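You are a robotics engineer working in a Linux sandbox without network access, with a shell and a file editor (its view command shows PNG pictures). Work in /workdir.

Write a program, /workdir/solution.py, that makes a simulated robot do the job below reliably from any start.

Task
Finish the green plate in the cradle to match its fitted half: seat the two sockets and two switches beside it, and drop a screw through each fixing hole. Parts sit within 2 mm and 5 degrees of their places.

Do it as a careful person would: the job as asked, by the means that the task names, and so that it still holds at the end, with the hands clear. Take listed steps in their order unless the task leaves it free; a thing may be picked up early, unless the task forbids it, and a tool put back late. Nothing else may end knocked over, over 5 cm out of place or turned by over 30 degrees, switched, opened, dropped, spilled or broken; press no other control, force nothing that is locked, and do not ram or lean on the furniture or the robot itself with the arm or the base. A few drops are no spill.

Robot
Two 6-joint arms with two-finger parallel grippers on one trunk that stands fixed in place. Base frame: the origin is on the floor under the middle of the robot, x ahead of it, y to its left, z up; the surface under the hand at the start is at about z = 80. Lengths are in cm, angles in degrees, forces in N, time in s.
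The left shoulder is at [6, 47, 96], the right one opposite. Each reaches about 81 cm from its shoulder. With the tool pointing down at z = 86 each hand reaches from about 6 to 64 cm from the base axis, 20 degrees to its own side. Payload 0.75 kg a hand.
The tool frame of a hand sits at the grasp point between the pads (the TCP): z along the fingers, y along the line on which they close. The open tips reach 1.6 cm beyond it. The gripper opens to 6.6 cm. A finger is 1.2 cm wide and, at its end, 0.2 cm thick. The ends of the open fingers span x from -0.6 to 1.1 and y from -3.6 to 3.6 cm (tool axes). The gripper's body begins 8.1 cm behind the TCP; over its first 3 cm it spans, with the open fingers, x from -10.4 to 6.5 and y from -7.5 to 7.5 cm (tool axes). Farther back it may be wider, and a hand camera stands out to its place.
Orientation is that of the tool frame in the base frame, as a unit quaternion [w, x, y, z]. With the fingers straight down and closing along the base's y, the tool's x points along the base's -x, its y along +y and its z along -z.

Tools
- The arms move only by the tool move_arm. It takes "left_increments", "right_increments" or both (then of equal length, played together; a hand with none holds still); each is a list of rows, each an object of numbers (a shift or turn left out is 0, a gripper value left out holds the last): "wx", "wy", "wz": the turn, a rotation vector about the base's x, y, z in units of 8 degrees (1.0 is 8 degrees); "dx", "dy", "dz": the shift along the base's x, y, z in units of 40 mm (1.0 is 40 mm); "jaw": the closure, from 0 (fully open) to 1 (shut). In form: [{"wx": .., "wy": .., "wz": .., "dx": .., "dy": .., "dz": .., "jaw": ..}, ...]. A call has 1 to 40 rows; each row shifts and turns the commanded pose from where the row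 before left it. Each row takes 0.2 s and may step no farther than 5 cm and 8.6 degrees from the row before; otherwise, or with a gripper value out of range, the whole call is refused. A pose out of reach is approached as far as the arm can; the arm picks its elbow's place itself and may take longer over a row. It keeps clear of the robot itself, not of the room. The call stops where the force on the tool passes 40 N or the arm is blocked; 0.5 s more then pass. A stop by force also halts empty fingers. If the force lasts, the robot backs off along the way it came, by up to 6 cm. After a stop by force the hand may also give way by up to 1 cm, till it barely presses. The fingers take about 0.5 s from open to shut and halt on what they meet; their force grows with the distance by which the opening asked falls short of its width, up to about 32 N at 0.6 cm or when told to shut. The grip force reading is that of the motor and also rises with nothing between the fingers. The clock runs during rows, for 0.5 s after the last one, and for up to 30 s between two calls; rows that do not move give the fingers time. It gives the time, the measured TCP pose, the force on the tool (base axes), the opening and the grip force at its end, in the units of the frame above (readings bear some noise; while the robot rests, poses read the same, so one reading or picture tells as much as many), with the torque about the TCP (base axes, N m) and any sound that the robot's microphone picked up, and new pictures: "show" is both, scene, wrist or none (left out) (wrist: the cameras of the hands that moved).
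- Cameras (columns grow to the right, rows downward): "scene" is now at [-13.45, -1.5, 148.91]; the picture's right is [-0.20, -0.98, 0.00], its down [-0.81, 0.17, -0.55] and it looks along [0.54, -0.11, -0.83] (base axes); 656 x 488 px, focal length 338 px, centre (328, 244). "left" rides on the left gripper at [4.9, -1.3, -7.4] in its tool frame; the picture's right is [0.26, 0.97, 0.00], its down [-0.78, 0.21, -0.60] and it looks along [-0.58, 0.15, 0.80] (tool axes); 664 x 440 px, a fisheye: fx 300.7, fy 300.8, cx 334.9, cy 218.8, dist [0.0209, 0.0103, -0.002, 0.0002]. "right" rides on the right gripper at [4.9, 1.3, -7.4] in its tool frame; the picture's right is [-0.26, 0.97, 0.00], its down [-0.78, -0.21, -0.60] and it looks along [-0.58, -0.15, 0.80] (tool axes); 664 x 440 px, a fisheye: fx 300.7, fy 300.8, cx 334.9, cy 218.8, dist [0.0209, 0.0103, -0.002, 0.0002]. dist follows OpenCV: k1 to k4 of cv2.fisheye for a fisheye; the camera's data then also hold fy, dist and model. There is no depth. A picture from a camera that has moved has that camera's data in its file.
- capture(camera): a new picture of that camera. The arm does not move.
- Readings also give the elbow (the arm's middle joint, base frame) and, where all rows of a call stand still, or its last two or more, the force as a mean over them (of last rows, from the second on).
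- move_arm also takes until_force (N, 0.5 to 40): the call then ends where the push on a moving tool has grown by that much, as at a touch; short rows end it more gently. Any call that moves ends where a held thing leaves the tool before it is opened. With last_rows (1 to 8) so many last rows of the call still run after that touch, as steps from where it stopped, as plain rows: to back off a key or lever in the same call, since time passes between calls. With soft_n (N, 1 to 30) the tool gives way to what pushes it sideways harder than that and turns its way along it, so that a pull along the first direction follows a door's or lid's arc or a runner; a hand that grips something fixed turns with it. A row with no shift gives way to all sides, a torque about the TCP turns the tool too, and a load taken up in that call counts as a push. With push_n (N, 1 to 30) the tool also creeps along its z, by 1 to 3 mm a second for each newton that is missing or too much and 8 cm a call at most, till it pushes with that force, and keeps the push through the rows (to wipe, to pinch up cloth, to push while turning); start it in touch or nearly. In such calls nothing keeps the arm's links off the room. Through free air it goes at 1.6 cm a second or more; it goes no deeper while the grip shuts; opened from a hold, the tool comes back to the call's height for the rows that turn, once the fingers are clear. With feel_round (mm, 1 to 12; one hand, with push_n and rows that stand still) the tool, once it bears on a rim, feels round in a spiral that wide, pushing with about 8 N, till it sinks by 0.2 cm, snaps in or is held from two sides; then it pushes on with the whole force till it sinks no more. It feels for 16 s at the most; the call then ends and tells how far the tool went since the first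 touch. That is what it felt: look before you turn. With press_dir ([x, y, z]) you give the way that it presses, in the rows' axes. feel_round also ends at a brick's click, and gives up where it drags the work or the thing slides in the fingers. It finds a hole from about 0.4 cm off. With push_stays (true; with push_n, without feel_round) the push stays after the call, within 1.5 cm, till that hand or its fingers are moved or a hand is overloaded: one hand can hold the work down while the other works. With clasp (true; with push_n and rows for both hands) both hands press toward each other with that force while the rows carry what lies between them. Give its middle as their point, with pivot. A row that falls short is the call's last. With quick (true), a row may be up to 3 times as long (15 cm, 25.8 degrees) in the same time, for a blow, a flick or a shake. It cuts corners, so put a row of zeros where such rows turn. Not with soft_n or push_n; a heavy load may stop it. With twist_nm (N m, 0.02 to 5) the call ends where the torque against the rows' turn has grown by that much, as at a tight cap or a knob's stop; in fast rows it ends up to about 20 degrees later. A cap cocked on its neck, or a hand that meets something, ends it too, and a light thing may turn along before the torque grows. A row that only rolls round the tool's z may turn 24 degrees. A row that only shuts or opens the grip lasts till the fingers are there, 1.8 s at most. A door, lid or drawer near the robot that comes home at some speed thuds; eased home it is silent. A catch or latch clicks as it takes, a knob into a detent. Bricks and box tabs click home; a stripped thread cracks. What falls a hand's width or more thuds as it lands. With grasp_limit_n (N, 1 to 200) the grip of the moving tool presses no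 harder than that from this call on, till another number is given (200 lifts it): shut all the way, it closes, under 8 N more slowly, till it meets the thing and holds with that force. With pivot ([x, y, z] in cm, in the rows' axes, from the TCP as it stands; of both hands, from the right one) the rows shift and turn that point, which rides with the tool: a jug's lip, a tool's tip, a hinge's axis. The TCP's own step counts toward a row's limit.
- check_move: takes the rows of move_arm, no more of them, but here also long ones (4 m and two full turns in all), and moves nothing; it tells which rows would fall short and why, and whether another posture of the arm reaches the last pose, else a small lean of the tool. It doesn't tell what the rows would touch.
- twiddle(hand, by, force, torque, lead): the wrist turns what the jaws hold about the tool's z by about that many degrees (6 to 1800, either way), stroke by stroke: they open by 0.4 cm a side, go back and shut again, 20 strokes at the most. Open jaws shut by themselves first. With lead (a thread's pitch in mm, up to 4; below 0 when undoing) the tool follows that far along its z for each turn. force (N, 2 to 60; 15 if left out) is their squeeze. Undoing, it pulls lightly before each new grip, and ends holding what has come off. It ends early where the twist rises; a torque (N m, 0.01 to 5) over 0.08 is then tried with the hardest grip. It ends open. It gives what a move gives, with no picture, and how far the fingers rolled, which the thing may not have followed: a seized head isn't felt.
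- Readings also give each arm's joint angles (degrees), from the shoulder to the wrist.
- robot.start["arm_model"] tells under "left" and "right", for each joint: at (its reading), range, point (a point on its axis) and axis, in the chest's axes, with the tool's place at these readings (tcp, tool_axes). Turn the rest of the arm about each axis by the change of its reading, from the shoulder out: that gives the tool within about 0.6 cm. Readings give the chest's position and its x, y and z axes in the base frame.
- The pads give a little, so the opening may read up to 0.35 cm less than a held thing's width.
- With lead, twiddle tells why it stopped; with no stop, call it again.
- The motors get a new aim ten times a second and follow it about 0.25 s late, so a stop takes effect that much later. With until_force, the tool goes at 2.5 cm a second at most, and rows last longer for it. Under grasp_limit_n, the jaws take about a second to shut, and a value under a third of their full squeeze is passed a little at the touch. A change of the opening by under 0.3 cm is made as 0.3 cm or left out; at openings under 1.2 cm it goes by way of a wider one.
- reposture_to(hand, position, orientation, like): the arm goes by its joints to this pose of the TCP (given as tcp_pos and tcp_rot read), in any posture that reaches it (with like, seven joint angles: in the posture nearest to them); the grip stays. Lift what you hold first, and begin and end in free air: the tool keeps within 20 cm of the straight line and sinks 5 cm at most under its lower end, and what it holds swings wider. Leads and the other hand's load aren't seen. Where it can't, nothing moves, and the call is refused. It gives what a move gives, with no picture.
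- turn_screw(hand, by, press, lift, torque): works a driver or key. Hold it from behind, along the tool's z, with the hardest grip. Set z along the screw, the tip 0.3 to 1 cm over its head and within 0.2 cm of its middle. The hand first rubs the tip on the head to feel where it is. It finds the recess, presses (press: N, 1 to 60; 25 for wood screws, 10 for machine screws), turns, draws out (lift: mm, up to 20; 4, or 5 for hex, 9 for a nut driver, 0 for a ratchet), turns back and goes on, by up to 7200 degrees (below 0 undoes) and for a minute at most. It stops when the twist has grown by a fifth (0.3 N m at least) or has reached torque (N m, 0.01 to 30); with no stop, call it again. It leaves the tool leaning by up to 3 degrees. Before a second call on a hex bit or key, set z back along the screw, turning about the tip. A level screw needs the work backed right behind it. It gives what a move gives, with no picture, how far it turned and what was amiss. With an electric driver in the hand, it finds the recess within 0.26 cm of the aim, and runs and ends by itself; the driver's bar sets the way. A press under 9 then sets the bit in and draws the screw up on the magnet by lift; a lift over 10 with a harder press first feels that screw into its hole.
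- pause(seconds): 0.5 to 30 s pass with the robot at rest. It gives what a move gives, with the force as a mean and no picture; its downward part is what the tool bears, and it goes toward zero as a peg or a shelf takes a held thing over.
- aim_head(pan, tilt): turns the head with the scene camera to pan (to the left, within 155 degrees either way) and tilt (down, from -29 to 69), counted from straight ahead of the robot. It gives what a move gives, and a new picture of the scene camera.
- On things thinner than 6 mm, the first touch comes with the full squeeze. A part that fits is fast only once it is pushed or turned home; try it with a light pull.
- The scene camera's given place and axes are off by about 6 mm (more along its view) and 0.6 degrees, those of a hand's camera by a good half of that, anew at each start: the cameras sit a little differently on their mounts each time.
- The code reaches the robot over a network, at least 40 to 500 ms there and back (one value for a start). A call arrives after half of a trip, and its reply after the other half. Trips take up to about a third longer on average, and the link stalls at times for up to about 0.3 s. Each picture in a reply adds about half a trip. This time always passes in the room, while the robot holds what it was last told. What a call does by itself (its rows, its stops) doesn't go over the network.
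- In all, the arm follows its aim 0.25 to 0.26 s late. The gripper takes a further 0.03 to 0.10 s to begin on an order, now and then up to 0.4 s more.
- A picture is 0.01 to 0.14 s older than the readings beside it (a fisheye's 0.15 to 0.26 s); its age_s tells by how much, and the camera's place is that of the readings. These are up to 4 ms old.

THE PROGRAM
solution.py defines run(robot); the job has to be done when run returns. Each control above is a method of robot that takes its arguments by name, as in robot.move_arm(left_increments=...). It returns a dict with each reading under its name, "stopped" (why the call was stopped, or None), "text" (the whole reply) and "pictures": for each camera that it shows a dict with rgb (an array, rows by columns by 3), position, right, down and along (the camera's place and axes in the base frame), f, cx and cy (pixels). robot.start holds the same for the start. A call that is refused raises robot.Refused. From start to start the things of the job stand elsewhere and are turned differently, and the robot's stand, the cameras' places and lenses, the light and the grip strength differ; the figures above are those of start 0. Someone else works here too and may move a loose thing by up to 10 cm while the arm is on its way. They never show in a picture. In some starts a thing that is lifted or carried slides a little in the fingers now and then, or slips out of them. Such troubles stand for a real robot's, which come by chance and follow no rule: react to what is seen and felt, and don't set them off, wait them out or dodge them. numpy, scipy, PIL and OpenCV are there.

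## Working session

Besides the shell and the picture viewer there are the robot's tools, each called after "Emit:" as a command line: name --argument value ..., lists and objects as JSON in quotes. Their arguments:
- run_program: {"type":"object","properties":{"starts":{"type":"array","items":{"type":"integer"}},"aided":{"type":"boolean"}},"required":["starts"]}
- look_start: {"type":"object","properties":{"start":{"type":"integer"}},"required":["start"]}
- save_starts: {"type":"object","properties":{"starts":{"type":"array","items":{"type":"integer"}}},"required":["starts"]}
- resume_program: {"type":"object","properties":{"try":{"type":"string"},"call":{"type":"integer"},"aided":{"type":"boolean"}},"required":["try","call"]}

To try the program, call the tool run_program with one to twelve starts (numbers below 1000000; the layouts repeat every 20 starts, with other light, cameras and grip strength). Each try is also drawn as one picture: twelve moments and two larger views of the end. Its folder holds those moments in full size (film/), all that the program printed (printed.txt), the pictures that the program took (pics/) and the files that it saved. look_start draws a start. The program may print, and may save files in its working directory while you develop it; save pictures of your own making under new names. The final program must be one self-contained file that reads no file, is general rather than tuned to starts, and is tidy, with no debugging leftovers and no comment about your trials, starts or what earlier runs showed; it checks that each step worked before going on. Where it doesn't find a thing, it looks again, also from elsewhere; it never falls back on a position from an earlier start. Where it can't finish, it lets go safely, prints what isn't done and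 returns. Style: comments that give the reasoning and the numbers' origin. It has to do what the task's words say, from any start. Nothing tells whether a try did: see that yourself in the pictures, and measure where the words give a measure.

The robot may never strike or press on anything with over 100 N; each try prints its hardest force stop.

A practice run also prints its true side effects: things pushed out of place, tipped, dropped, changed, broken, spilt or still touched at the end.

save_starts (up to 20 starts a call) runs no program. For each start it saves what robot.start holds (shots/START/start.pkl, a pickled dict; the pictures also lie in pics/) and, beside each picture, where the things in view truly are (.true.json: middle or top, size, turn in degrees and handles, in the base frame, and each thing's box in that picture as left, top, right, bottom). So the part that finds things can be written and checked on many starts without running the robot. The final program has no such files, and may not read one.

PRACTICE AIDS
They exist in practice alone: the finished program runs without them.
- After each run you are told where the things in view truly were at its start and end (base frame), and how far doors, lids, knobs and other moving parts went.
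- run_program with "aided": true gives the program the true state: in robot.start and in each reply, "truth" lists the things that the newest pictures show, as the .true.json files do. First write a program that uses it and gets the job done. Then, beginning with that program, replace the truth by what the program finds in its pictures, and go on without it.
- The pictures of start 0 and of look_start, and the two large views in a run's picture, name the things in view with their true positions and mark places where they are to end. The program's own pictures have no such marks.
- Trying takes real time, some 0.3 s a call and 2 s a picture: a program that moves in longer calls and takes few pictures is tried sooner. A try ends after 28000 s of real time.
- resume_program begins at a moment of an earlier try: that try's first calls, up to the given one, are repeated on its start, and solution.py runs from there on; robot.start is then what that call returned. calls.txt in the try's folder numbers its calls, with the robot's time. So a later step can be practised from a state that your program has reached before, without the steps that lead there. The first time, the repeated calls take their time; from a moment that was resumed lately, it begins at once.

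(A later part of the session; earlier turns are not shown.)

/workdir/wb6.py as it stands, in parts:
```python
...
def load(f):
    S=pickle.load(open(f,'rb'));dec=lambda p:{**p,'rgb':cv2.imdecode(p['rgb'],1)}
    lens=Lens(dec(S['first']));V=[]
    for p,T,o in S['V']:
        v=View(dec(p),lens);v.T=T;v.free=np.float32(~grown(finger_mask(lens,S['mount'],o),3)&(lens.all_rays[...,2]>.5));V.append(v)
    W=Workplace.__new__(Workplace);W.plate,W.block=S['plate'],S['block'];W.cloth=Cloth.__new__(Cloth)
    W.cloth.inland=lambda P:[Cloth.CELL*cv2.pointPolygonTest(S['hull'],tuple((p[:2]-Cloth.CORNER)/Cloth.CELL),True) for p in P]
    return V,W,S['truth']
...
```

```bash
cd /workdir && cat > endv.py <<'E'
import sys,glob,cv2,numpy as np,re,os
rows=[]
for d in sys.argv[1:]:
    fs=sorted(glob.glob(d+'/pics/*_right.png'),key=lambda f:int(os.path.basename(f).split('_')[0]))[-3:]
    row=[]
    for f in fs:
        im=cv2.imread(f)
        cv2.putText(im,d[-4:]+' '+os.path.basename(f)[:3],(5,20),0,0.7,(255,255,255),2)
        row.append(im)
    rows.append(np.hstack(row))
cv2.imwrite('m.png',np.vstack(rows))
E
python3 endv.py runs/055_start1007 runs/055_start1008; sed -n '/    def review/,/^class Job/p' solution.py; cat runs/055_start1007/pics/548_right.json
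```

```text
    def review(self):
        """Looks at the plate after a mishap: it may have shifted in the cradle, and a part may sit after all."""
        place = self.place
        views = place.plate_views()
        bare = [copy.copy(view) for view in views if view.located]
        for view in bare:
            view.free = view.free * ~grown(cv2.erode(view.pale, disc(2)) > 0.5, 8)
        if bare:
            place.fit_plate(bare, (6, 3, 2))
        place.empty[:] = [slot for slot in place.empty if not any(self.is_seated(view, slot) for view in views)]

    def step(self):
        """Takes one part, and seats it or brings it to where it can be taken better.
        One that has twice not been got as a standing part is then taken as a tumbled one."""
        place = self.place
        if self.lost is not None and box_distance(self.lost, place.plate, CRADLE) < 8:
            self.review()
        if not place.empty:
            return
        part = self.next_part()
        self.lost = part.T[:3, 3]
        self.tried.append(self.lost)
        choice = self.choose_grasp(part, (place.right, place.left)) if part.stands and self.tries(part) % 3 else None
        if choice is None:
            self.set_down(self.rescue(part), part)
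        elif not (self.pick(part, *choice) and self.seat(choice[0], part)):
            self.set_down(choice[0], part)
        else:
            slot, (seat, _) = self.seats(part.kind)
            self.lost = seat[:3, 3]
            if not self.is_seated(place.look(place.right), slot):
                raise Trouble(f"the {part.kind} does not sit in its slot")
            place.empty.remove(slot)
            self.lost = None


# ---------------------------------------------------------------- seeing screws

HEAD_RADIUS, SHANK_RADIUS = 0.28, 0.135
SHANK = 1.7                      # from the middle of the head to the tip
HOLES = [(slot, x) for slot in SLOTS for x in (FIXING, -FIXING)]


class Screw:
    """A screw: the middle of its head, and the direction from there to its tip."""
    box = np.array([[-0.1, -0.2, -0.2], [SHANK, 0.2, 0.2]])

    def __init__(self, head, axis, score):
        self.head, self.axis, self.score = head, axis, score
        self.lying = axis[2] > -0.5
        across = unit(np.cross(Z + 1e-6 * X, axis))
        self.T = pose(np.column_stack([axis, across, np.cross(axis, across)]), head)
        self.middle, self.tip = head + 0.8 * axis, head + SHANK * axis


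def balanced(inside, around):
    """A stencil that counts for a shape and as much against the band round it."""
    band = around & ~inside
    return [inside - band * inside.sum() / band.sum()]


def find_heads(views, centre, reach, cell, least):
    """Standing screws whose heads are on the centre's level. A domed head's outline lies 0.07 lower.
    Its outer fifth counts for nothing, as a bright ground tints it in a soft picture."""
    def stencil(points):
        radius = np.linalg.norm(points, axis=-1)
        return balanced(radius < 0.8 * HEAD_RADIUS, (radius > HEAD_RADIUS) & (radius < 1.6 * HEAD_RADIUS))
    found = find_shape(views, lambda view: [view.steel], stencil, 0.48, centre, reach, centre[2] - 0.07, [0], cell, least)
    return [Screw(T[:3, 3] + 0.07 * Z, -Z, score) for score, T in found]


def find_lying(views, centre, reach, floor, yaws, cell, least):
    """Steel shapes of a screw that lies on this floor. It rests on head and tip, 5 degrees aslant."""
    def stencil(points):
        return balanced(*(within(points, 0 * X, 1.8 + rim, 0.25 + rim) | within(points, -0.8 * X, 0.2 + rim, 0.52 + rim)
                          for rim in (0, 0.36)))
    found = find_shape(views, lambda view: [view.gleam], stencil, 1.2, centre, reach, floor + 0.22, yaws, cell, least)
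    return [Screw(apply(T, (-0.8, 0, 0.06)), T[:3, :3] @ turn(Y, 5) @ X, score) for score, T in found]


def focused(views, screw, turns=(0, 180)):
    """The screw where the pictures agree best: a lying one by its turn, a standing one by its height."""
    if screw.lying:
        yaws = bearing(screw.axis) + np.add.outer(turns, range(-12, 13, 3)).ravel()
        return (find_lying(views, screw.middle, 0.4, screw.head[2] - HEAD_RADIUS, yaws, 0.03, 0) or [screw])[0]
    best = (find_heads(views, screw.head, 0.3, 0.03, 0) or [screw])[0]
    for step in (0.9, 0.9, 0.4, 0.2, 0.1, 0.05):
        near = [found for way in (Z, -Z) for found in find_heads(views, best.head + step * way, 0.1 + step, 0.03, 0.2)]
        best = max([best] + near, key=lambda found: found.score)
    return best


def seen_again(view, screw, least):
    """The screw as a close picture shows it, or None if it is gone. A lying one may not gleam toward this side."""
    if screw.lying:
        seen = focused([view], screw, [0])
        return seen if seen.score > 0.4 and np.linalg.norm(seen.head - screw.head) < 0.18 else screw
    found = find_heads([view], screw.head, 0.4, 0.02, least)
    return found[0] if found and np.linalg.norm(found[0].head - screw.head) < 0.35 else None


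def distinct(screws):
    """Of matches that overlap, only the best."""
    kept = []
    for screw in sorted(screws, key=lambda screw: -screw.score):
        if all((box_distance([screw.head, screw.middle], other.T, other.box) > (0.3, 0)).all() for other in kept):
            kept.append(screw)
    return kept


def unhidden(views, *fixtures):
    """Copies of the views that leave out what the tops of these (pose, box) hide."""
    views = [copy.copy(view) for view in views]
    for view, (T, box) in itertools.product(views, fixtures):
        if T is not None:
            top = np.array([[*box[0, :2], box[1, 2]], box[1]])
            view.free = view.free * ~hull_mask(view.lens, box_corners(inv(view.T) @ T, top))
    return views


def spot_screws(views, place, centre, reach, least):
    """The loose screws in these pictures; they score 0.4 to 0.9. Tacks and the screws that hold
    block and cradle down look the same from above, but do not stand proud."""
    def on_table(screws, views):
        """The table goes on for 2.8 cm beyond the magenta, under a dark hem and a wooden strip."""
        return [focused(views, screw) for screw, inland in zip(screws, place.cloth.inland([one.middle for one in screws]))
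                if inland > -2.2 and box_distance(screw.head, place.plate, CRADLE + [0 * Z, 5 * Z]) > 0]
    views, found = unhidden(views, *((place.plate, box) for box in CRADLE_PIECES[1:])), []
    for height in (SHANK, SHANK + 0.8, SHANK + 1.4):      # on the cloth, in one of the block's holes, on the block
        found += on_table(find_heads(views, np.r_[centre[:2], TABLE + height], reach, 0.08, least - 0.02), views)
    for level, seen in ((BLOCK_TOP, views), (TABLE, unhidden(views, (place.block, BLOCK)))):
        lying = find_lying(seen, centre, reach, level, range(0, 360, 10), 0.08, least - 0.1)
        found += on_table([screw for screw in lying if place.floor(screw.middle) == level], seen)
    screws = []
    for screw in found:
        height = screw.head[2] - place.floor(screw.head)
        proud = screw.lying or (0.4 < height < SHANK + 0.6 and screw.head[2] > TABLE + 0.8)
        if proud and height > SHANK:                      # a bright head looks wider, and so higher, than it is
            screw = (find_heads(views, screw.head + (SHANK - height) * Z, 0.4, 0.03, 0) or [screw])[0]
        far = apply(inv(place.plate), screw.head)[0] > place.OTHERS + 4
        if proud and screw.score > (0.65 if far else least) and not place.in_clutter(screw.head):
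            screws.append(screw)
    return distinct(screws)


def find_strays(views, bare, place):
    """Screws that lie on the plate or on its parts. They are told by the tint that has changed since the bare
    pictures, taken from the same places: steel is warmer than the parts by 0.03, and a shadow is not."""
    def warmth(view):
        r, _, b = cv2.split(blur(view.rgb, 0.8))
        return (r - b) / (r + b + 40)
    changes = []
    for view, before in zip(views, bare):
        then = before.project(view.meet(view.lens.all_rays @ view.T[:3, :3].T, FACE))
        now, was = warmth(view), sample(warmth(before), then)
        was += np.average(np.clip(now - was, -0.03, 0.03), weights=view.white * view.free + 1e-9)
        view = copy.copy(view)
        view.free = view.free * (sample(before.free, then) > 0.99)
        # The parts' play shifts an edge by up to 5 pixels; a screw shows 7 wide.
        change = np.maximum(cv2.erode(was, disc(2)) - now, now - cv2.dilate(was, disc(2)))
        change *= np.minimum(view.pits, sample(before.pits, then)) < 0.6        # a socket's holes have no steady tint
        view.gleam = cv2.morphologyEx(ramp(change, 0.004, 0.016), cv2.MORPH_OPEN, disc(2))
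        changes.append(view)
    strays = []
    for level in (FACE, PLATE_TOP):
        found = find_lying(changes, apply(place.plate, -7 * Y), 9, level, range(0, 360, 10), 0.08, 0.4)
        strays += [focused(changes, screw) for screw in found
                   if place.floor(screw.head) == level and place.floor(screw.middle + circle(0.2)).min() >= PLATE_TOP]
    return distinct([screw for screw in strays if screw.score > 0.5])


def hole_state(view, plate, slot, x):
    """Whether a seated part's fixing hole is "empty", "filled" or has a screw "stuck" in it; None if it is hidden.

    An empty hole is a black dot on white: its middle's darkness less twice that of a ring just inside a
    head's rim is over 0.27, and under 0.11 with a head there. A stuck screw shows only its shank's width.
    """
    seat = plate @ pose(None, (0, slot[1], FLANGE))
    at = apply(fit_seated(view, slot[0], seat)[0], x * X)
    if sample(view.free, view.project(at + circle(0.3))).min() < 1:
        return None
    dot = darkness(view, at + circle(0.05)).mean() - 2 * darkness(view, at + circle(0.25, 24)).mean()
    steps = np.arange(-0.4, 0.41, 0.02)
    across = np.outer(steps, unit(np.cross(Z, at - view.eye)))
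    profile = np.max([darkness(view, at + across + h * Z) for h in (0, 0.05, 0.1, 0.15, 0.2)], 0)
    width = np.ptp(steps[profile >= 0.35 * profile.max()])
    if dot > 0.22:
        return "empty"
    return "filled" if width > HEAD_RADIUS + SHANK_RADIUS else "stuck"


def fit_held_screw(views, over_cloth, mount, screw):
    """The screw between the fingers, in the hand frame.

    Where it is lit, it shows before the cloth. Elsewhere it mirrors the cloth, and is told in the views with a
    socket behind it: as the shape that is neither white nor strongly coloured in any, unlike holes and shadows.
    """
    view = copy.copy(views[0])
    view.T = mount
    fingers = finger_mask(view.lens, mount, view.opening)
    near = (np.linalg.norm(view.lens.pixels - view.project(screw.head), axis=-1) < 70) & ~fingers
    whites = [np.percentile(one.low[near], 85) for one in views]
    light = np.max([one.low / white for one, white in zip(views, whites)], 0)
    colour = np.max([(one.high - one.low) / white for one, white in zip(views, whites)], 0)
    light = np.float32(np.where(fingers, 1, blur(light, 0.5)))
    light /= cv2.morphologyEx(light, cv2.MORPH_CLOSE, disc(9)) + 0.01
    light = cv2.morphologyEx(light, cv2.MORPH_OPEN, np.ones((1, 7)))       # a lit shank is dark at its rims only
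    solid = np.maximum(ramp(light, 0.9, 0.75) * ramp(blur(colour, 0.7), 0.28, 0.15), over_cloth.steel * over_cloth.free)
    used = near & (np.abs(view.eye[1] + 10.5 * view.lens.all_rays @ mount[1, :3]) < 0.7)
    uv, solid = view.lens.pixels[used], 2 * solid[used] - 1

    def best_of(start, shifts, pitches, leans):
        across = unit(np.cross(Y, start.head - view.eye))
        found = []
        for shift, pitch, lean in itertools.product(shifts, pitches, leans):
            head = start.head + shift * across
            axis = unit(turn(Y, pitch) @ start.axis + np.radians(lean) * Y)
            ends = np.array([head, head + (SHANK - SHANK_RADIUS) * axis])
            (a, b), scale = view.project(ends), view.lens.f[0] / np.linalg.norm(ends - view.eye, axis=1)
            along = np.clip((uv - a) @ (b - a) / ((b - a) @ (b - a) + 1e-9), 0, 1)
            shank = np.linalg.norm(uv - a - np.outer(along, b - a), axis=1) - SHANK_RADIUS * scale[1]
            flat = np.hypot(np.cos(np.radians(angle(axis, head - view.eye))), 0.5)
            cap = np.linalg.norm((uv - a) / (1, min(flat, 1)), axis=1) - HEAD_RADIUS * scale[0]
            score = ramp(np.minimum(shank, cap), 0.7, -0.7) @ solid
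            found.append((score - 30 * np.linalg.norm(head - screw.head) - 0.1 * angle(axis, screw.axis), head, axis))
        score, head, axis = max(found, key=lambda match: match[0])
        return Screw(head, axis, score)
    rough = best_of(screw, (-0.4, -0.2, 0, 0.2, 0.4), range(-72, 73, 6), (-10, -5, 0, 5, 10))
    return best_of(rough, np.linspace(-0.15, 0.15, 11), range(-10, 11), (-3, -1.5, 0, 1.5, 3))


# ---------------------------------------------------------------- the screws

class ScrewWork:
    """Drops the screws in, with the right hand. A screw is held by its head, where it can
    pivot about the closing line under a push of 1 to 2 N at its tip."""
    SLANT = 20                   # degrees toward the camera at which the tip shows clear of the fingers
    CARRY = FACE + 3.0           # the fingertips' height on the way
    ASIDE = (0.1, 0.3, -0.25, 0.4, -0.42)        # where a screw may be across the fingertips, which are 1 cm wide

    def __init__(self, place):
        self.place, self.arm = place, place.right
        self.open = list(HOLES)
        self.held = None                     # the screw that is held, in the hand frame
        self.lost = None                     # where a screw was missed, fell or was laid down
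        self.missed = []                     # for each pick that brought no screw: the place, and whether it was a sweep
        self.fresh = []                      # the screws that have had a close look since the last pick
        self.bare = []                       # pictures of the seated parts, from before the first screw
        self.searches = 0

    @property
    def least(self):
        """The score from which a match counts; it sinks when the table has to be searched again."""
        return 0.35 - 0.025 * min(self.searches, 3)

    def spot(self, views):
        place = self.place
        place.screws = spot_screws(views, place, apply(place.plate, (-1, -21, 0)), 28, self.least)

    def search(self):
        """Looks the table over anew, each time from other sides and a little farther."""
        place, views = self.place, []
        self.searches += 1
        spread = 1 + 0.15 * min(self.searches, 3)
        for x, y in place.ROUND:
            target = apply(place.plate, (x if x < 0 else x * spread + 3, (y + 15) * spread - 15, TABLE - PLATE_TOP))
            view = place.visit(self.arm, target, 18, (0, 50, -50)[self.searches % 3])
            if view is not None and view.located:
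                views.append(view)
                place.cloth.add(view)
< truncated lines 271-355 >
... fingers have room.

        The inner face of the rear finger pushes, leaning back so as not to ride up on the screw. It meets the end
        that is nearer to the wall, which swings the other one outward. A fingertip that is pushed over the cloth
        away from the shoulder jams, so in that way it keeps 2 mm over it, and is less sure to catch the screw.
        """
        place = self.place
        fixtures = [(T, box) for T, box in ((place.block, BLOCK), (place.plate, CRADLE)) if T is not None]
        wall = min(fixtures, key=lambda fixture: box_distance(screw.head, *fixture))
        if box_distance(screw.head, *wall) > 2.5 or floor > TABLE:
            return
        near = min(screw.head, screw.tip, key=lambda end: box_distance(end, *wall))
        for first, bend in itertools.product(np.array([X, -X, Y, -Y]) @ wall[0][:3, :3].T, (0, 10, -10)):
            behind = (screw.middle - near) @ first
            ways = np.array([turn(Z, bend * np.clip(k - 1, 0, 5)) @ first for k in range(13)])
            track = np.r_[near[:2], TABLE] + (behind - 2.5) * first + np.cumsum(ways, 0) + 1.5 * ways
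            outward = (ways @ unit((near - self.arm.chain.shoulder) * (1, 1, 0))).max() > 0.3
            want = np.max([1.6 + 0.45 * (box_corners(T, box)[:, 2].max() - TABLE) - box_distance(track - ways, T, box)
                           for T, box in place.obstacles()] + [-3 * np.array(place.cloth.inland(track))], 0).clip(0)
            for side, tilt, aside in itertools.product((90, -90), range(-30, 31, 10), self.ASIDE):
                R = turn(Y, -10) @ aimed(side, tilt)
                path = [kept_over(pose(turn(Z, bearing(way)), at) @ pose(R, -aside * R[:, 0]), 3.0, floor + 0.06 + 0.35 * outward)
                        for way, at in zip(ways, track)]
                cost = (100 * (2 - screw.lying) + 70 * outward + abs(bend) - 40 * behind + abs(tilt) ** 2 / 40
                        + 200 * max(abs(aside) - 0.2, 0))
                yield from ((cost + count + 50 * want[count - 1], 3.0, path[:count]) for count in (4, 6, 8, 10, 13))

    def choose(self, screw):
        """The best grasp or sweep, with earlier misses and a want of room counted in.
        Another lying screw (0.5 high) may be pushed aside if there is no better way."""
        place, floor, least, best = self.place, self.under(screw), np.inf, None
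        options = [(cost + 80 * self.misses(screw).count(len(path) > 1), opening, path)
                   for cost, opening, path in (*self.grasps(screw, floor), *self.sweeps(screw, floor))]
        for cost, opening, path in sorted(options, key=lambda option: option[0]):
            if cost > least:
                break
            room = place.clearance(path[0], opening, floor)
            cost += 150 * max(0.6 - room, 0) + 300 * max(0.25 - room, 0) + 200 * (room < 0.02)
            if (cost < least and all(place.clearance(T, opening, floor + 0.3 * (floor == TABLE)) > 0.02 for T in path)
                    and all(self.arm.posture(T) is not None for T in (shifted(path[0], 4 * Z), *path[::-3]))):
                least, best = cost, (opening, path)
        if best is None:
            self.missed.append((screw.middle, False))
            raise Trouble("the fingers have no room at a screw")
        return best

    def straddle(self, screw, opening, path):
        """Brings the open fingers down round a screw and along the path, as a last close look sets it right."""
        place, arm = self.place, self.arm
        arm.set_jaw(3.0)
        arm.travel(shifted(path[0], max(2.2, FACE + 0.6 - path[0][2, 3]) * Z), self.CARRY)
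        seen = seen_again(place.look(arm), screw, self.least - 0.1)
        if seen is None:
            raise Trouble("a screw is not where it was seen")
        start, *onward = (shifted(T, seen.head - screw.head) for T in path)
        # Beside a wall the fingers come down a little off it, and then go in along their edges.
        entry = max((shifted(start, by * unit(start[:3, 0] * (1, 1, 0))) for by in (0, 0.3, -0.3)),
                    key=lambda T: min(round(place.clearance(T, opening, self.under(screw)), 1), 0.3))
        arm.set_jaw(opening)
        arm.settle(shifted(entry, max(1.1, TABLE + 2.3 - start[2, 3]) * Z), (0.12, 0.12, 0.2), 0.5 * Z)
        if screw.lying or onward:
            # An aim 2 mm too low keeps the fingertips on the table with about 2 N.
            arm.settle(shifted(entry, 0.3 * Z), (0.12, 0.12, 0.15), 0.5 * Z)
            arm.line(shifted(start, 0.2 * Z), shifted(start, -0.22 * Z), pace=0.15, free=False)
        else:
            arm.settle(start, (0.13, 0.1, 0.1), 0.3 * Z, 4)
        if onward:
            arm.line(*(shifted(T, -0.22 * Z) for T in (start, *onward)), pace=0.3, free=False)
        return seen

    def pick(self, screw):
        """Takes a screw by its head and tells so, or else gets it to where it can be taken next time."""
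        arm = self.arm
        tight = self.under(screw) == BLOCK_TOP and not screw.lying and len(self.misses(screw)) % 2
        opening, path = self.choose(screw)
        self.missed.append((screw.middle, len(path) > 1))
        seen = self.straddle(screw, opening, path)
        if tight:
            self.rock()
        if tight or len(path) > 1:
            self.lost = path[-4:][0][:3, 3]
            arm.release(opening)
            return False
        arm.grip(0, grasp_limit_n=200)
        hand = inv(arm.hand)
        self.held = Screw(apply(hand, seen.head) * (1, 0, 1), unit(hand[:3, :3] @ screw.axis * (1, 0, 1)), 0)
        if arm.opening > 0.08:
            arm.holds = screw
            arm.line(shifted(arm.hand, 2.0 * Z), pace=0.3, free=False)
        if arm.opening <= 0.08:
            raise Trouble("the fingers missed a screw")
        if not self.holds_head():
            self.set_down()
            return False
        self.missed.pop()
        return True

    def rock(self):
        """Frees a screw that sits so tight in the block that the fingers slide off it. Pushed to and fro
        between loose fingers it works its way out; 2 cm of aim move the hand by 5 mm, with about 17 N."""
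        arm, T = self.arm, self.arm.hand
        arm.grip(0.9)
        arm.line(*(shifted(T, 2.0 * (-1) ** k * T[:3, 1]) for k in range(10)), T, pace=0.2, free=False)

    def holds_head(self):
        """The pads give a little: a head reads 0.43, the shank under 0.2."""
        return 0.3 < self.arm.opening < 0.65

    def slant(self):
        return np.degrees(np.arctan2(self.held.axis[0], self.held.axis[2]))

    def hangs_well(self):
        """At less slant the head hides the tip; at more the picture does not tell the slant."""
        return -3 < self.slant() < 29

    def straighten(self):
        """Pivots the held screw to the right slant against a side of the block.

        The hand tilts till the screw points down at the wood, and sets the tip on it. The head
        then swings up about the tip, so that this need not slide, while the hand tilts back.
        The swing is made for a screw that lies right across the fingers, and so suits any;
        where the wrist cannot turn that far, for one that is 20 degrees worse than this seems.
        """
        place, arm, head = self.place, self.arm, self.held.head
        way = np.sign(self.slant() - self.SLANT)
        options = []
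        for out, along, start, worst in itertools.product((X, -X, Y, -Y), (0, 0.6, -0.6), (30, 40, 50, 58),
                                                          {90, min(way * self.slant() + 20, 90)}):
            if place.block is None:
                break
            tip = apply(place.block, (out + along * np.cross(Z, out)) * BLOCK[1] + SHANK_RADIUS * out - 0.65 * Z)
            out = place.block[:3, :3] @ out

            def at(off_plumb, slant, beyond):
                R = aimed(bearing(way * out), way * off_plumb - slant)
                return pose(R, tip + turn(np.cross(Z, out), off_plumb) @ Z * (SHANK - SHANK_RADIUS) - R @ head - beyond * out)
            # The arm gives way by 2 mm before the screw pivots; a little more at first keeps the tip from sliding up.
            swing = [at(*stage) for stage in np.linspace((start, worst * way, 0.35), (12, self.SLANT, 0.2), 4)]
            path = [shifted(swing[0], 1.2 * out + 3 * Z), shifted(swing[0], out), *swing, shifted(swing[-1], out + 2.5 * Z)]
            near = min([np.linalg.norm((other.middle - tip - out)[:2]) for other in place.screws], default=9)
            if min(place.clearance(T, 0.5) for T in path) > 0.1:
                postures = [arm.posture(T) for T in path]
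                if all(q is not None for q in postures):
                    strain = max(np.abs(q[3:] - (0, 1.2, 0)).sum() for q in postures)
                    options.append((strain + abs(along) + start / 20 + 6 * (worst < 90) + 10 * (near < 2.5), path))
        if not options:
            raise Trouble("there is no free side of the block to turn the screw against")
        path = min(options, key=lambda option: option[0])[1]
        arm.travel(path[0], self.CARRY)
        place.look(arm)
        arm.settle(path[1], (0.2, 0.3, 0.2), 0.5 * Z, 3)
        arm.line(*path[2:-1], pace=0.8, free=False)
        arm.line(path[-1], free=False)
        self.held = Screw(head, turn(Y, self.SLANT) @ Z, 0)

    def plumb(self, tip):
        """The hand's pose at which the held screw hangs plumb with its tip there."""
        R = aimed(bearing(tip - self.arm.chain.shoulder), -self.slant())
        R = cv2.Rodrigues(np.cross(R @ self.held.axis, -Z))[0] @ R
        return pose(R, tip - R @ self.held.tip)

    def measure(self, slot):
        """Measures how the screw sits in the fingers: twice before the face of the nearer socket, once before the cloth."""
        place, arm, views = self.place, self.arm, []
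        y = min((y for kind, y in SLOTS if kind == "socket"), key=lambda y: abs(y - slot[1]))
        for x, aside, distance in ((0.3, -0.45, 3.0), (0.3, 0.45, 1.8), (5.5, 0, 3.0)):
            backdrop = apply(place.plate, (x, y + aside, FLANGE))
            T = self.plumb(backdrop)
            T = shifted(T, distance * unit((T @ arm.mount)[:3, 3] - backdrop))
            if views or np.linalg.norm(T[:3, 3] - arm.hand[:3, 3]) < 7:
                arm.line(T)
            else:
                arm.travel(T, self.CARRY)
            if not self.holds_head():
                raise Trouble("the screw has slipped")
            views.append(place.look(arm))
        self.held = fit_held_screw(views[:2], *unhidden(views[2:], (place.plate, ROW)), arm.mount, self.held)

    def insert(self, slot, x):
        """Pecks at the hole till the tip goes in, and tells whether it did.

        The rounded tip draws the loose part under it from 1.2 mm off. Each push goes only 3 mm
        beyond where the tip is (2 N), so that a miss hardly pivots the screw.
        """
        place, arm = self.place, self.arm
        seat = place.plate @ pose(None, (0, slot[1], FLANGE))
        under = apply(seat, x * X)

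        def tip():
            return apply(arm.hand, self.held.tip)
        arm.line(self.plumb(under + 1.3 * Z))
        view = place.look(arm)
        view.free = view.free * ~grown(hull_mask(view.lens, box_corners(inv(arm.mount) @ self.held.T, Screw.box)), 1)
        T, share, _ = fit_seated(view, slot[0], seat)
        target = apply(T if share > 0.4 else seat, x * X)
        drift = 0                            # of the first peck; the second one allows for it
        for _ in range(2):
            arm.settle(self.plumb(target + 0.35 * Z), (0.08, 0.07, 0.15), 0.4 * Z, 4)
            arm.line(self.plumb(target - 0.25 * Z - drift), pace=0.12, free=False)
            depth, gain, drift = FACE - tip()[2], 1, np.clip(tip() - target, -0.15, 0.15) * (1, 1, 0)
            while 0.03 < depth < 0.75 and gain > 0.12:
                aim = under if depth > 0.2 else target
                arm.line(self.plumb(aim - min(depth + 0.33, 0.95) * Z), pace=0.12, free=False)
                depth, gain = FACE - tip()[2], FACE - tip()[2] - depth
            if depth > 0.72:
                return True
            arm.line(shifted(arm.hand, (depth + 0.8) * Z), pace=0.3, free=False)
        return False

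    def press_home(self, slot, x):
        """Taps a screw that has stuck on its way down with the shut fingers, by 2 N at a time."""
        arm = self.arm
        head = apply(self.place.plate, (x, slot[1], FLANGE + 0.25))
        T = pose(aimed(bearing(head - arm.chain.shoulder)), head)
        arm.set_jaw(0)
        arm.travel(shifted(T, 2.2 * Z), self.CARRY)
        arm.settle(shifted(T, 1.5 * Z), (0.15, 0.08, 0.2), 0.5 * Z)
        for _ in range(6):
            height = arm.hand[2, 3] - head[2]
            if height > 0.15:
                arm.line(shifted(T, (height - 0.35) * Z), pace=0.12, free=False)
        arm.release(3.0, 2.5)

    def set_down(self):
        """Lays the held screw on a free spot, from which it can be taken anew."""
        place, arm = self.place, self.arm
        self.lost = place.free_spots(arm.holds, arm)[0]
        T = pose(aimed(bearing(self.lost - arm.chain.shoulder)), self.lost + 2.2 * Z)
        arm.travel(T, self.CARRY)
        arm.line(shifted(T, (TABLE + 0.15 - min(apply(T, self.held.tip)[2], T[2, 3])) * Z), pace=0.4, free=False)
        arm.release(3.0)

    def step(self):
        """Brings one screw into the next open hole, or does what has to come before that."""
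        place, arm = self.place, self.arm
        self.bare = self.bare or place.plate_views()
        if self.lost is not None:
            spot, self.lost = self.lost, None
            return self.inspect(np.r_[spot[:2], place.floor(spot)], 5)
        screw = self.next_screw()
        if screw is None:
            self.search()
            raise Trouble("no loose screw was in view")
        place.screws.remove(screw)
        self.lost, self.fresh = screw.middle, []
        if not self.pick(screw):
            return
        slot, x = self.open[0]
        for _ in range(6):
            if not self.hangs_well():
                self.straighten()
            self.measure(slot)
            if self.hangs_well() and self.insert(slot, x):
                break
        else:
            self.open.append(self.open.pop(0))
            self.set_down()
            self.review()
            raise Trouble("a screw does not go into its hole")
        arm.release(1.6, 2.5)
        self.lost = arm.hand[:3, 3]
        if hole_state(place.look(arm), place.plate, slot, x) != "filled":
            raise Trouble("a screw is not down in its hole")
        self.lost = None
        self.open.pop(0)


# ---------------------------------------------------------------- the job

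class Job:
{"position": [42.23, -39.79, 96.72], "right": [0.1067, 0.9937, -0.034], "down": [0.891, -0.0804, 0.4468], "along": [0.4413, -0.0779, -0.894], "f": 300.7, "cx": 334.9, "cy": 218.8, "fy": 300.8, "dist": [0.0209, 0.0103, -0.002, 0.0002], "model": "fisheye", "age_s": 0.24}
```

View /workdir/m.png

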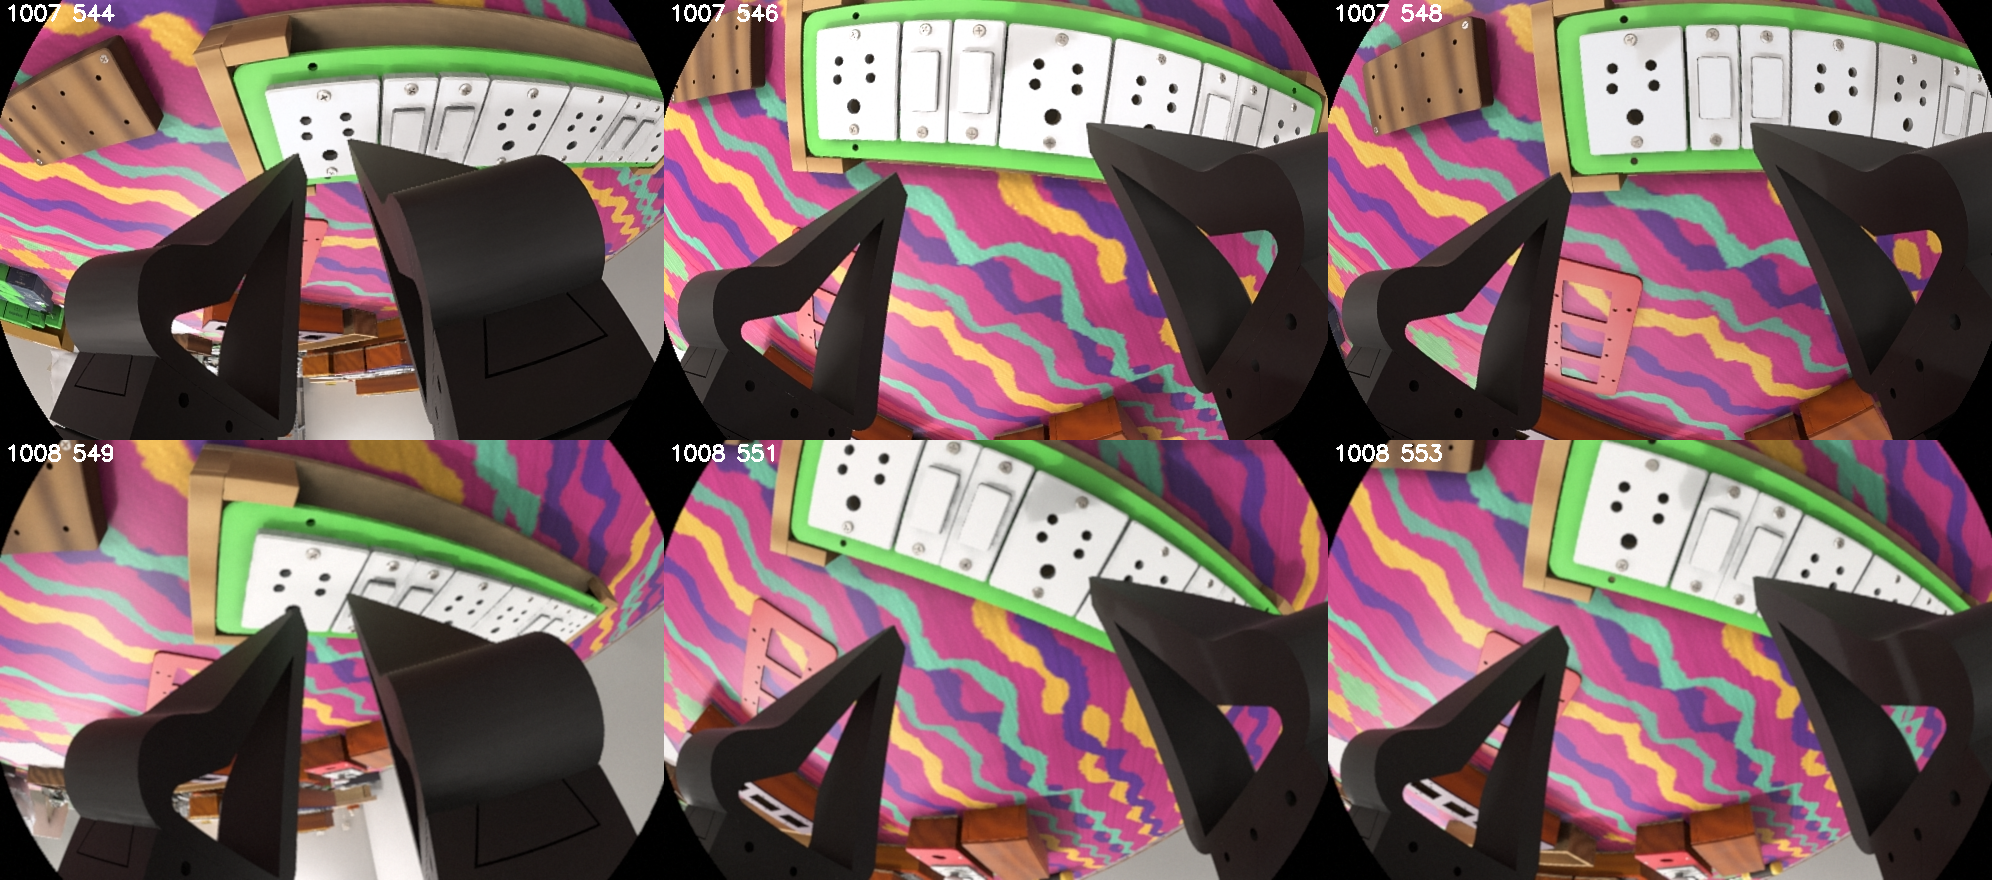

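```bash
cd /workdir && grep -n "def plate_views" -A14 src/k_scene.py; grep -n "def visit" -A32 src/k_scene.py; grep -n "    def review" -A28 src/q_screws.py; grep -n "def park" -A14 src/k_scene.py; grep -n "plate_views" src/*.py
```

```text
221:    def plate_views(self):
222-        """Two close pictures of the half that is to be fitted."""
223-        views = [self.visit(self.right, apply(self.plate, y * Y), 14) for y in (-4, -10)]
224-        return [view for view in views if view is not None]
225-
226-    def fit_plate(self, views, reaches):
227-        T, share, _ = fit_outlines(self.plate, lambda T: [s for view in views for s in plate_sightings(view, self.empty)],
228-                                   stiffness((1, 1, 1e-4), (1e-3, 1e-3, 5)), reaches)
229-        print("fit plate", between(self.plate, T).round(3), round(share, 2))  #DEV
230-        if share > 0.4:
231-            self.plate = T
232-        return share > 0.4
127:    def visit(self, arm, target, distance, swing=0, slant=0):
128-        """A picture from such a lookout, or None if there is none in reach."""
129-        T = self.lookout(arm, target, distance, swing, slant)
130-        if T is None:
131-            return None
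132-        self.make_way(arm)
133-        arm.travel(T, self.HIGH)
134-        return self.look(arm)
135-
136-    def cover(self, arm, target):
137-        """Extends the map to the target, in steps that overlap what is known of it. An arm that
138-        has not found itself on the map yet begins with a look at the known part, which the
139-        right one first carries to where both reach, beside the plate's fitted end."""
140-        if not arm.sightings:
141-            shared = apply(self.plate, (-10, 20, TABLE - PLATE_TOP))
142-            self.cover(self.right, np.array([min(shared[0], 38), np.clip(shared[1], -3, 3), TABLE]))
143-        for _ in range(6):
144-            middles = np.array(self.cloth.middles)
145-            way = (target - middles) * (1, 1, 0)
146-            k = np.argmin(np.linalg.norm(way, axis=1))
147-            distance = np.linalg.norm(way[k])
148-            if distance < 7 and arm.sightings:
149-                return
150-            steps = (min(distance, 11),) if arm.sightings else (0, 5, 10)
151-            view = next(filter(None, (self.visit(arm, middles[k] + step * unit(way[k]), 20) for step in steps)), None)
152-            if view is None or not view.located:
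153-                return
154-            self.cloth.add(view)
155-
156-    def survey(self):
157-        """Finds the plate and the block and maps the cloth round them. Gives the pictures."""
158-        self.cloth, self.plate, self.block = Cloth(), None, None
159-        for arm in (self.left, self.right):
59:    def review(self):
60-        """Looks at the plate anew: which holes are open, and whether a screw lies astray on it."""
61-        place, stuck = self.place, []
62-        views = place.plate_views()
63-        strays = find_strays(views, self.bare, place)
64-        place.screws = [screw for screw in place.screws if place.floor(screw.middle) < PLATE_TOP] + strays
65-        self.fresh += strays
66-
67-        def to_stray(hole):
68-            at = apply(place.plate, (hole[1], hole[0][1], FLANGE))
69-            return min([box_distance(at, screw.T, screw.box) for screw in strays], default=9)
70-        for hole in HOLES:
71-            states = {hole_state(view, place.plate, *hole) for view in views} - {None}
72-            if states == {"empty"} and hole not in self.open:
73-                self.open.append(hole)
74-            elif states and "empty" not in states and to_stray(hole) > 0.7:
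75-                self.open = [other for other in self.open if other != hole]
76-                stuck += [hole] * (states == {"stuck"})
77-        # There is one screw for each hole, so a stray that is left over covers its own.
78-        if strays and not self.open:
79-            self.open.append(min(HOLES, key=to_stray))
80-        if strays or stuck: say(place.robot.n, "review", len(self.open), stuck, [(round(float(s.score), 2), apply(inv(place.plate), s.head).round(1).tolist()) for s in strays])  #DEV
81-        for hole in stuck:
82-            self.press_home(*hole)
83-
84-    def under(self, screw):
85-        """The height of what a screw lies or stands on."""
86-        return round(screw.head[2] - HEAD_RADIUS, 2) if screw.lying else self.place.floor(screw.head)
87-
65:    def park(self, arm):
66-        """Takes a hand straight ahead of its shoulder, out of the other's way and the head's view."""
67-        goal = pose(aimed(0), arm.chain.shoulder + (26, 0, 3))
68-        if np.abs(between(arm.hand, goal) * [1, 1, 1, 20, 20, 20]).max() > 4:
69-            arm.travel(goal, self.HIGH)
70-
71-    def make_way(self, arm):
72-        """Readies an empty hand for work: the other one parks, and its own fingers open."""
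73-        self.park(self.left if arm is self.right else self.right)
74-        arm.set_jaw(arm.WIDE)
75-
76-    def overview(self, target):
77-        """A picture from the head, turned to the target. The plate, once known, sets it right."""
78-        way = target - self.robot.start["pictures"]["scene"]["position"]
79-        reply = self.robot.aim_head(pan=float(bearing(way)), tilt=float(min(angle(way, Z) - 90, 68)))
src/k_scene.py:221:    def plate_views(self):
src/m_parts.py:343:        views = place.plate_views()
src/q_screws.py:62:        views = place.plate_views()
src/q_screws.py:373:        self.bare = self.bare or place.plate_views()
```

```bash
cd /workdir && md5sum solution.py && ls runs/055_start1007/pics | wc -l && grep -n "def lookout" -A22 src/k_scene.py; grep -n "^class Lens" -A45 src/b_geom.py src/*.py | head -70 | cut -d- -f3- ; grep -n "^SLOTS" src/*.py
```

```text
7e892ceaba48ed16f3d7610f82cbc522  solution.py
300
114:    def lookout(self, arm, target, distance, swing=0, slant=0):
115-        """A hand pose whose camera has the target in the free part of its picture, with the
116-        line of sight as near to this slant from the plumb line as the arm's reach allows."""
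117-        sight = turn(Y, -12) @ Z
118-        yaw = bearing(target - arm.chain.shoulder) + swing
119-        for tilt in sorted((12, 24, 0, 36, -12, -24, -36), key=lambda tilt: abs(abs(tilt - 12) - slant)):
120-            R = aimed(yaw, tilt)
121-            T = pose(R, target - R @ (distance * sight + arm.mount[:3, 3]))
122-            T[2, 3] = max(T[2, 3], PLATE_TOP + 3.5)
123-            if arm.posture(T) is not None:
124-                return T
125-        return None
126-
127-    def visit(self, arm, target, distance, swing=0, slant=0):
128-        """A picture from such a lookout, or None if there is none in reach."""
129-        T = self.lookout(arm, target, distance, swing, slant)
130-        if T is None:
131-            return None
132-        self.make_way(arm)
133-        arm.travel(T, self.HIGH)
134-        return self.look(arm)
135-
136-    def cover(self, arm, target):
src/b_geom.py:124:class Lens:
    """Pixels to directions in the camera's frame and back, pinhole or OpenCV fisheye."""

    def __init__(self, picture):
        self.gains = colour_gains(np.asarray(picture["rgb"], np.float32))
        self.f = np.array([picture["f"], picture.get("fy", picture["f"])])
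        self.centre = np.array([picture["cx"], picture["cy"]])
        self.theta = np.linspace(0, 1.5, 3000)
        if picture.get("model") == "fisheye":
            self.radius = self.theta * np.polyval([*picture["dist"][::-1], 1], self.theta ** 2)
        else:
            self.radius = np.tan(self.theta)
        rows, columns = picture["rgb"].shape[:2]
        self.pixels = np.dstack(np.meshgrid(np.arange(columns), np.arange(rows))).astype(float)
        self.all_rays = self.rays(self.pixels)

    def rays(self, uv):
        xy = (np.asarray(uv, float) - self.centre) / self.f
        r = np.hypot(xy[..., 0], xy[..., 1]) + 1e-12
        theta = np.interp(r, self.radius, self.theta)
        return np.concatenate([xy * (np.sin(theta) / r)[..., None], np.cos(theta)[..., None]], -1)

    def project(self, points):
        r = np.hypot(points[..., 0], points[..., 1]) + 1e-12
        radius = np.interp(np.arctan2(r, points[..., 2]), self.theta, self.radius)
        return points[..., :2] * (radius / r)[..., None] * self.f + self.centre


class View:
    """A picture and the pose T of its camera in the world."""

    def __init__(self, picture, lens):
        self.lens = lens
        raw = np.asarray(picture["rgb"], np.float32)
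        # A white loses its cast by itself, from where its first colour burns out to where the last does.
        cast = ramp(np.minimum.reduce(cv2.split(raw)), 255, 250 / lens.gains.max() ** 2)
        self.rgb = raw * (1 + (lens.gains - 1) * cast[..., None])
        axes = np.array([picture["right"], picture["down"], picture["along"]], float).T
        self.read = pose(Rotation.from_matrix(axes).as_matrix(), picture["position"])
        self.T = self.read.copy()
        self.free = np.ones(self.rgb.shape[:2], np.float32)       # 0 where the hand hides the scene

    @property
    def high(self):
        return np.maximum.reduce(cv2.split(self.rgb))


src/b_geom.py:124:class Lens:
    """Pixels to directions in the camera's frame and back, pinhole or OpenCV fisheye."""

    def __init__(self, picture):
        self.gains = colour_gains(np.asarray(picture["rgb"], np.float32))
        self.f = np.array([picture["f"], picture.get("fy", picture["f"])])
        self.centre = np.array([picture["cx"], picture["cy"]])
        self.theta = np.linspace(0, 1.5, 3000)
        if picture.get("model") == "fisheye":
            self.radius = self.theta * np.polyval([*picture["dist"][::-1], 1], self.theta ** 2)
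        else:
            self.radius = np.tan(self.theta)
        rows, columns = picture["rgb"].shape[:2]
        self.pixels = np.dstack(np.meshgrid(np.arange(columns), np.arange(rows))).astype(float)
        self.all_rays = self.rays(self.pixels)

    def rays(self, uv):
        xy = (np.asarray(uv, float) - self.centre) / self.f
        r = np.hypot(xy[..., 0], xy[..., 1]) + 1e-12
        theta = np.interp(r, self.radius, self.theta)
        return np.concatenate([xy * (np.sin(theta) / r)[..., None], np.cos(theta)[..., None]], -1)

    def project(self, points):
src/e_models.py:10:SLOTS = [("socket", -2.33), ("switch", -5.85), ("switch", -8.11), ("socket", -11.63)]
```

```bash
cd /workdir && cat > endv.py <<'E'
"""endv.py rundir:x,y ...  -> the closing pictures and the latest picture that shows the inner socket's far hole"""
import sys,glob,cv2,numpy as np,json,os
def proj(j,p):
    d=np.array([j['right'],j['down'],j['along']])@(np.array(p)-j['position'])
    r=np.hypot(*d[:2]);t=np.arctan2(r,d[2]);rad=t*np.polyval([*j['dist'][::-1],1],t*t)
    return d[:2]/r*rad*j['f']+(j['cx'],j['cy']),np.linalg.norm(d)
rows=[]
for a in sys.argv[1:]:
    d,xy=a.split(':');x,y=map(float,xy.split(','))
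    fs=sorted(glob.glob(d+'/pics/*_right.png'),key=lambda f:int(os.path.basename(f).split('_')[0]))
    row=[]
    def lab(im,f):
        im=im.copy()
        for c,t in (((0,0,0),4),((255,255,255),1)):cv2.putText(im,d.split('start')[1]+' '+os.path.basename(f).split('_')[0],(5,im.shape[0]-8),0,0.6,c,t)
        return im
    for f in fs[-2:]:
        row.append(lab(cv2.resize(cv2.imread(f)[:200,100:560],None,fx=1.4,fy=1.4,interpolation=cv2.INTER_CUBIC),f))
    n=0
    for f in fs[::-1]:
        j=json.load(open(f[:-3]+'json'));uv,dist=proj(j,(x+2.3,y-2.33,83.3));u,v=uv.astype(int)
        if dist<17 and 70<u<594 and 40<v<370:
            im=cv2.imread(f)
            if (im[v-18:v+18,u-18:u+18].max(2)<75).mean()<0.06:
                v=max(v,70)
                row.append(lab(cv2.resize(im[v-70:v+70,u-70:u+70],None,fx=2,fy=2,interpolation=cv2.INTER_CUBIC),f));n+=1
                if n==2:break
    row+= [np.zeros((280,280,3),np.uint8)]*(2-n)
    rows.append(np.hstack(row))
cv2.imwrite('m.png',np.vstack(rows))
E
python3 endv.py runs/055_start1007:42.8,-30 runs/055_start1008:47.8,-10 runs/055_start1009:37.8,-20 runs/055_start1011:37.8,-20 && cp m.png m1.png && python3 endv.py runs/055_start1012:37.8,-25 runs/055_start1013:42.8,-20 runs/055_start1014:42.8,-10 && cp m.png m2.png && echo ok
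```

```text
ok
```

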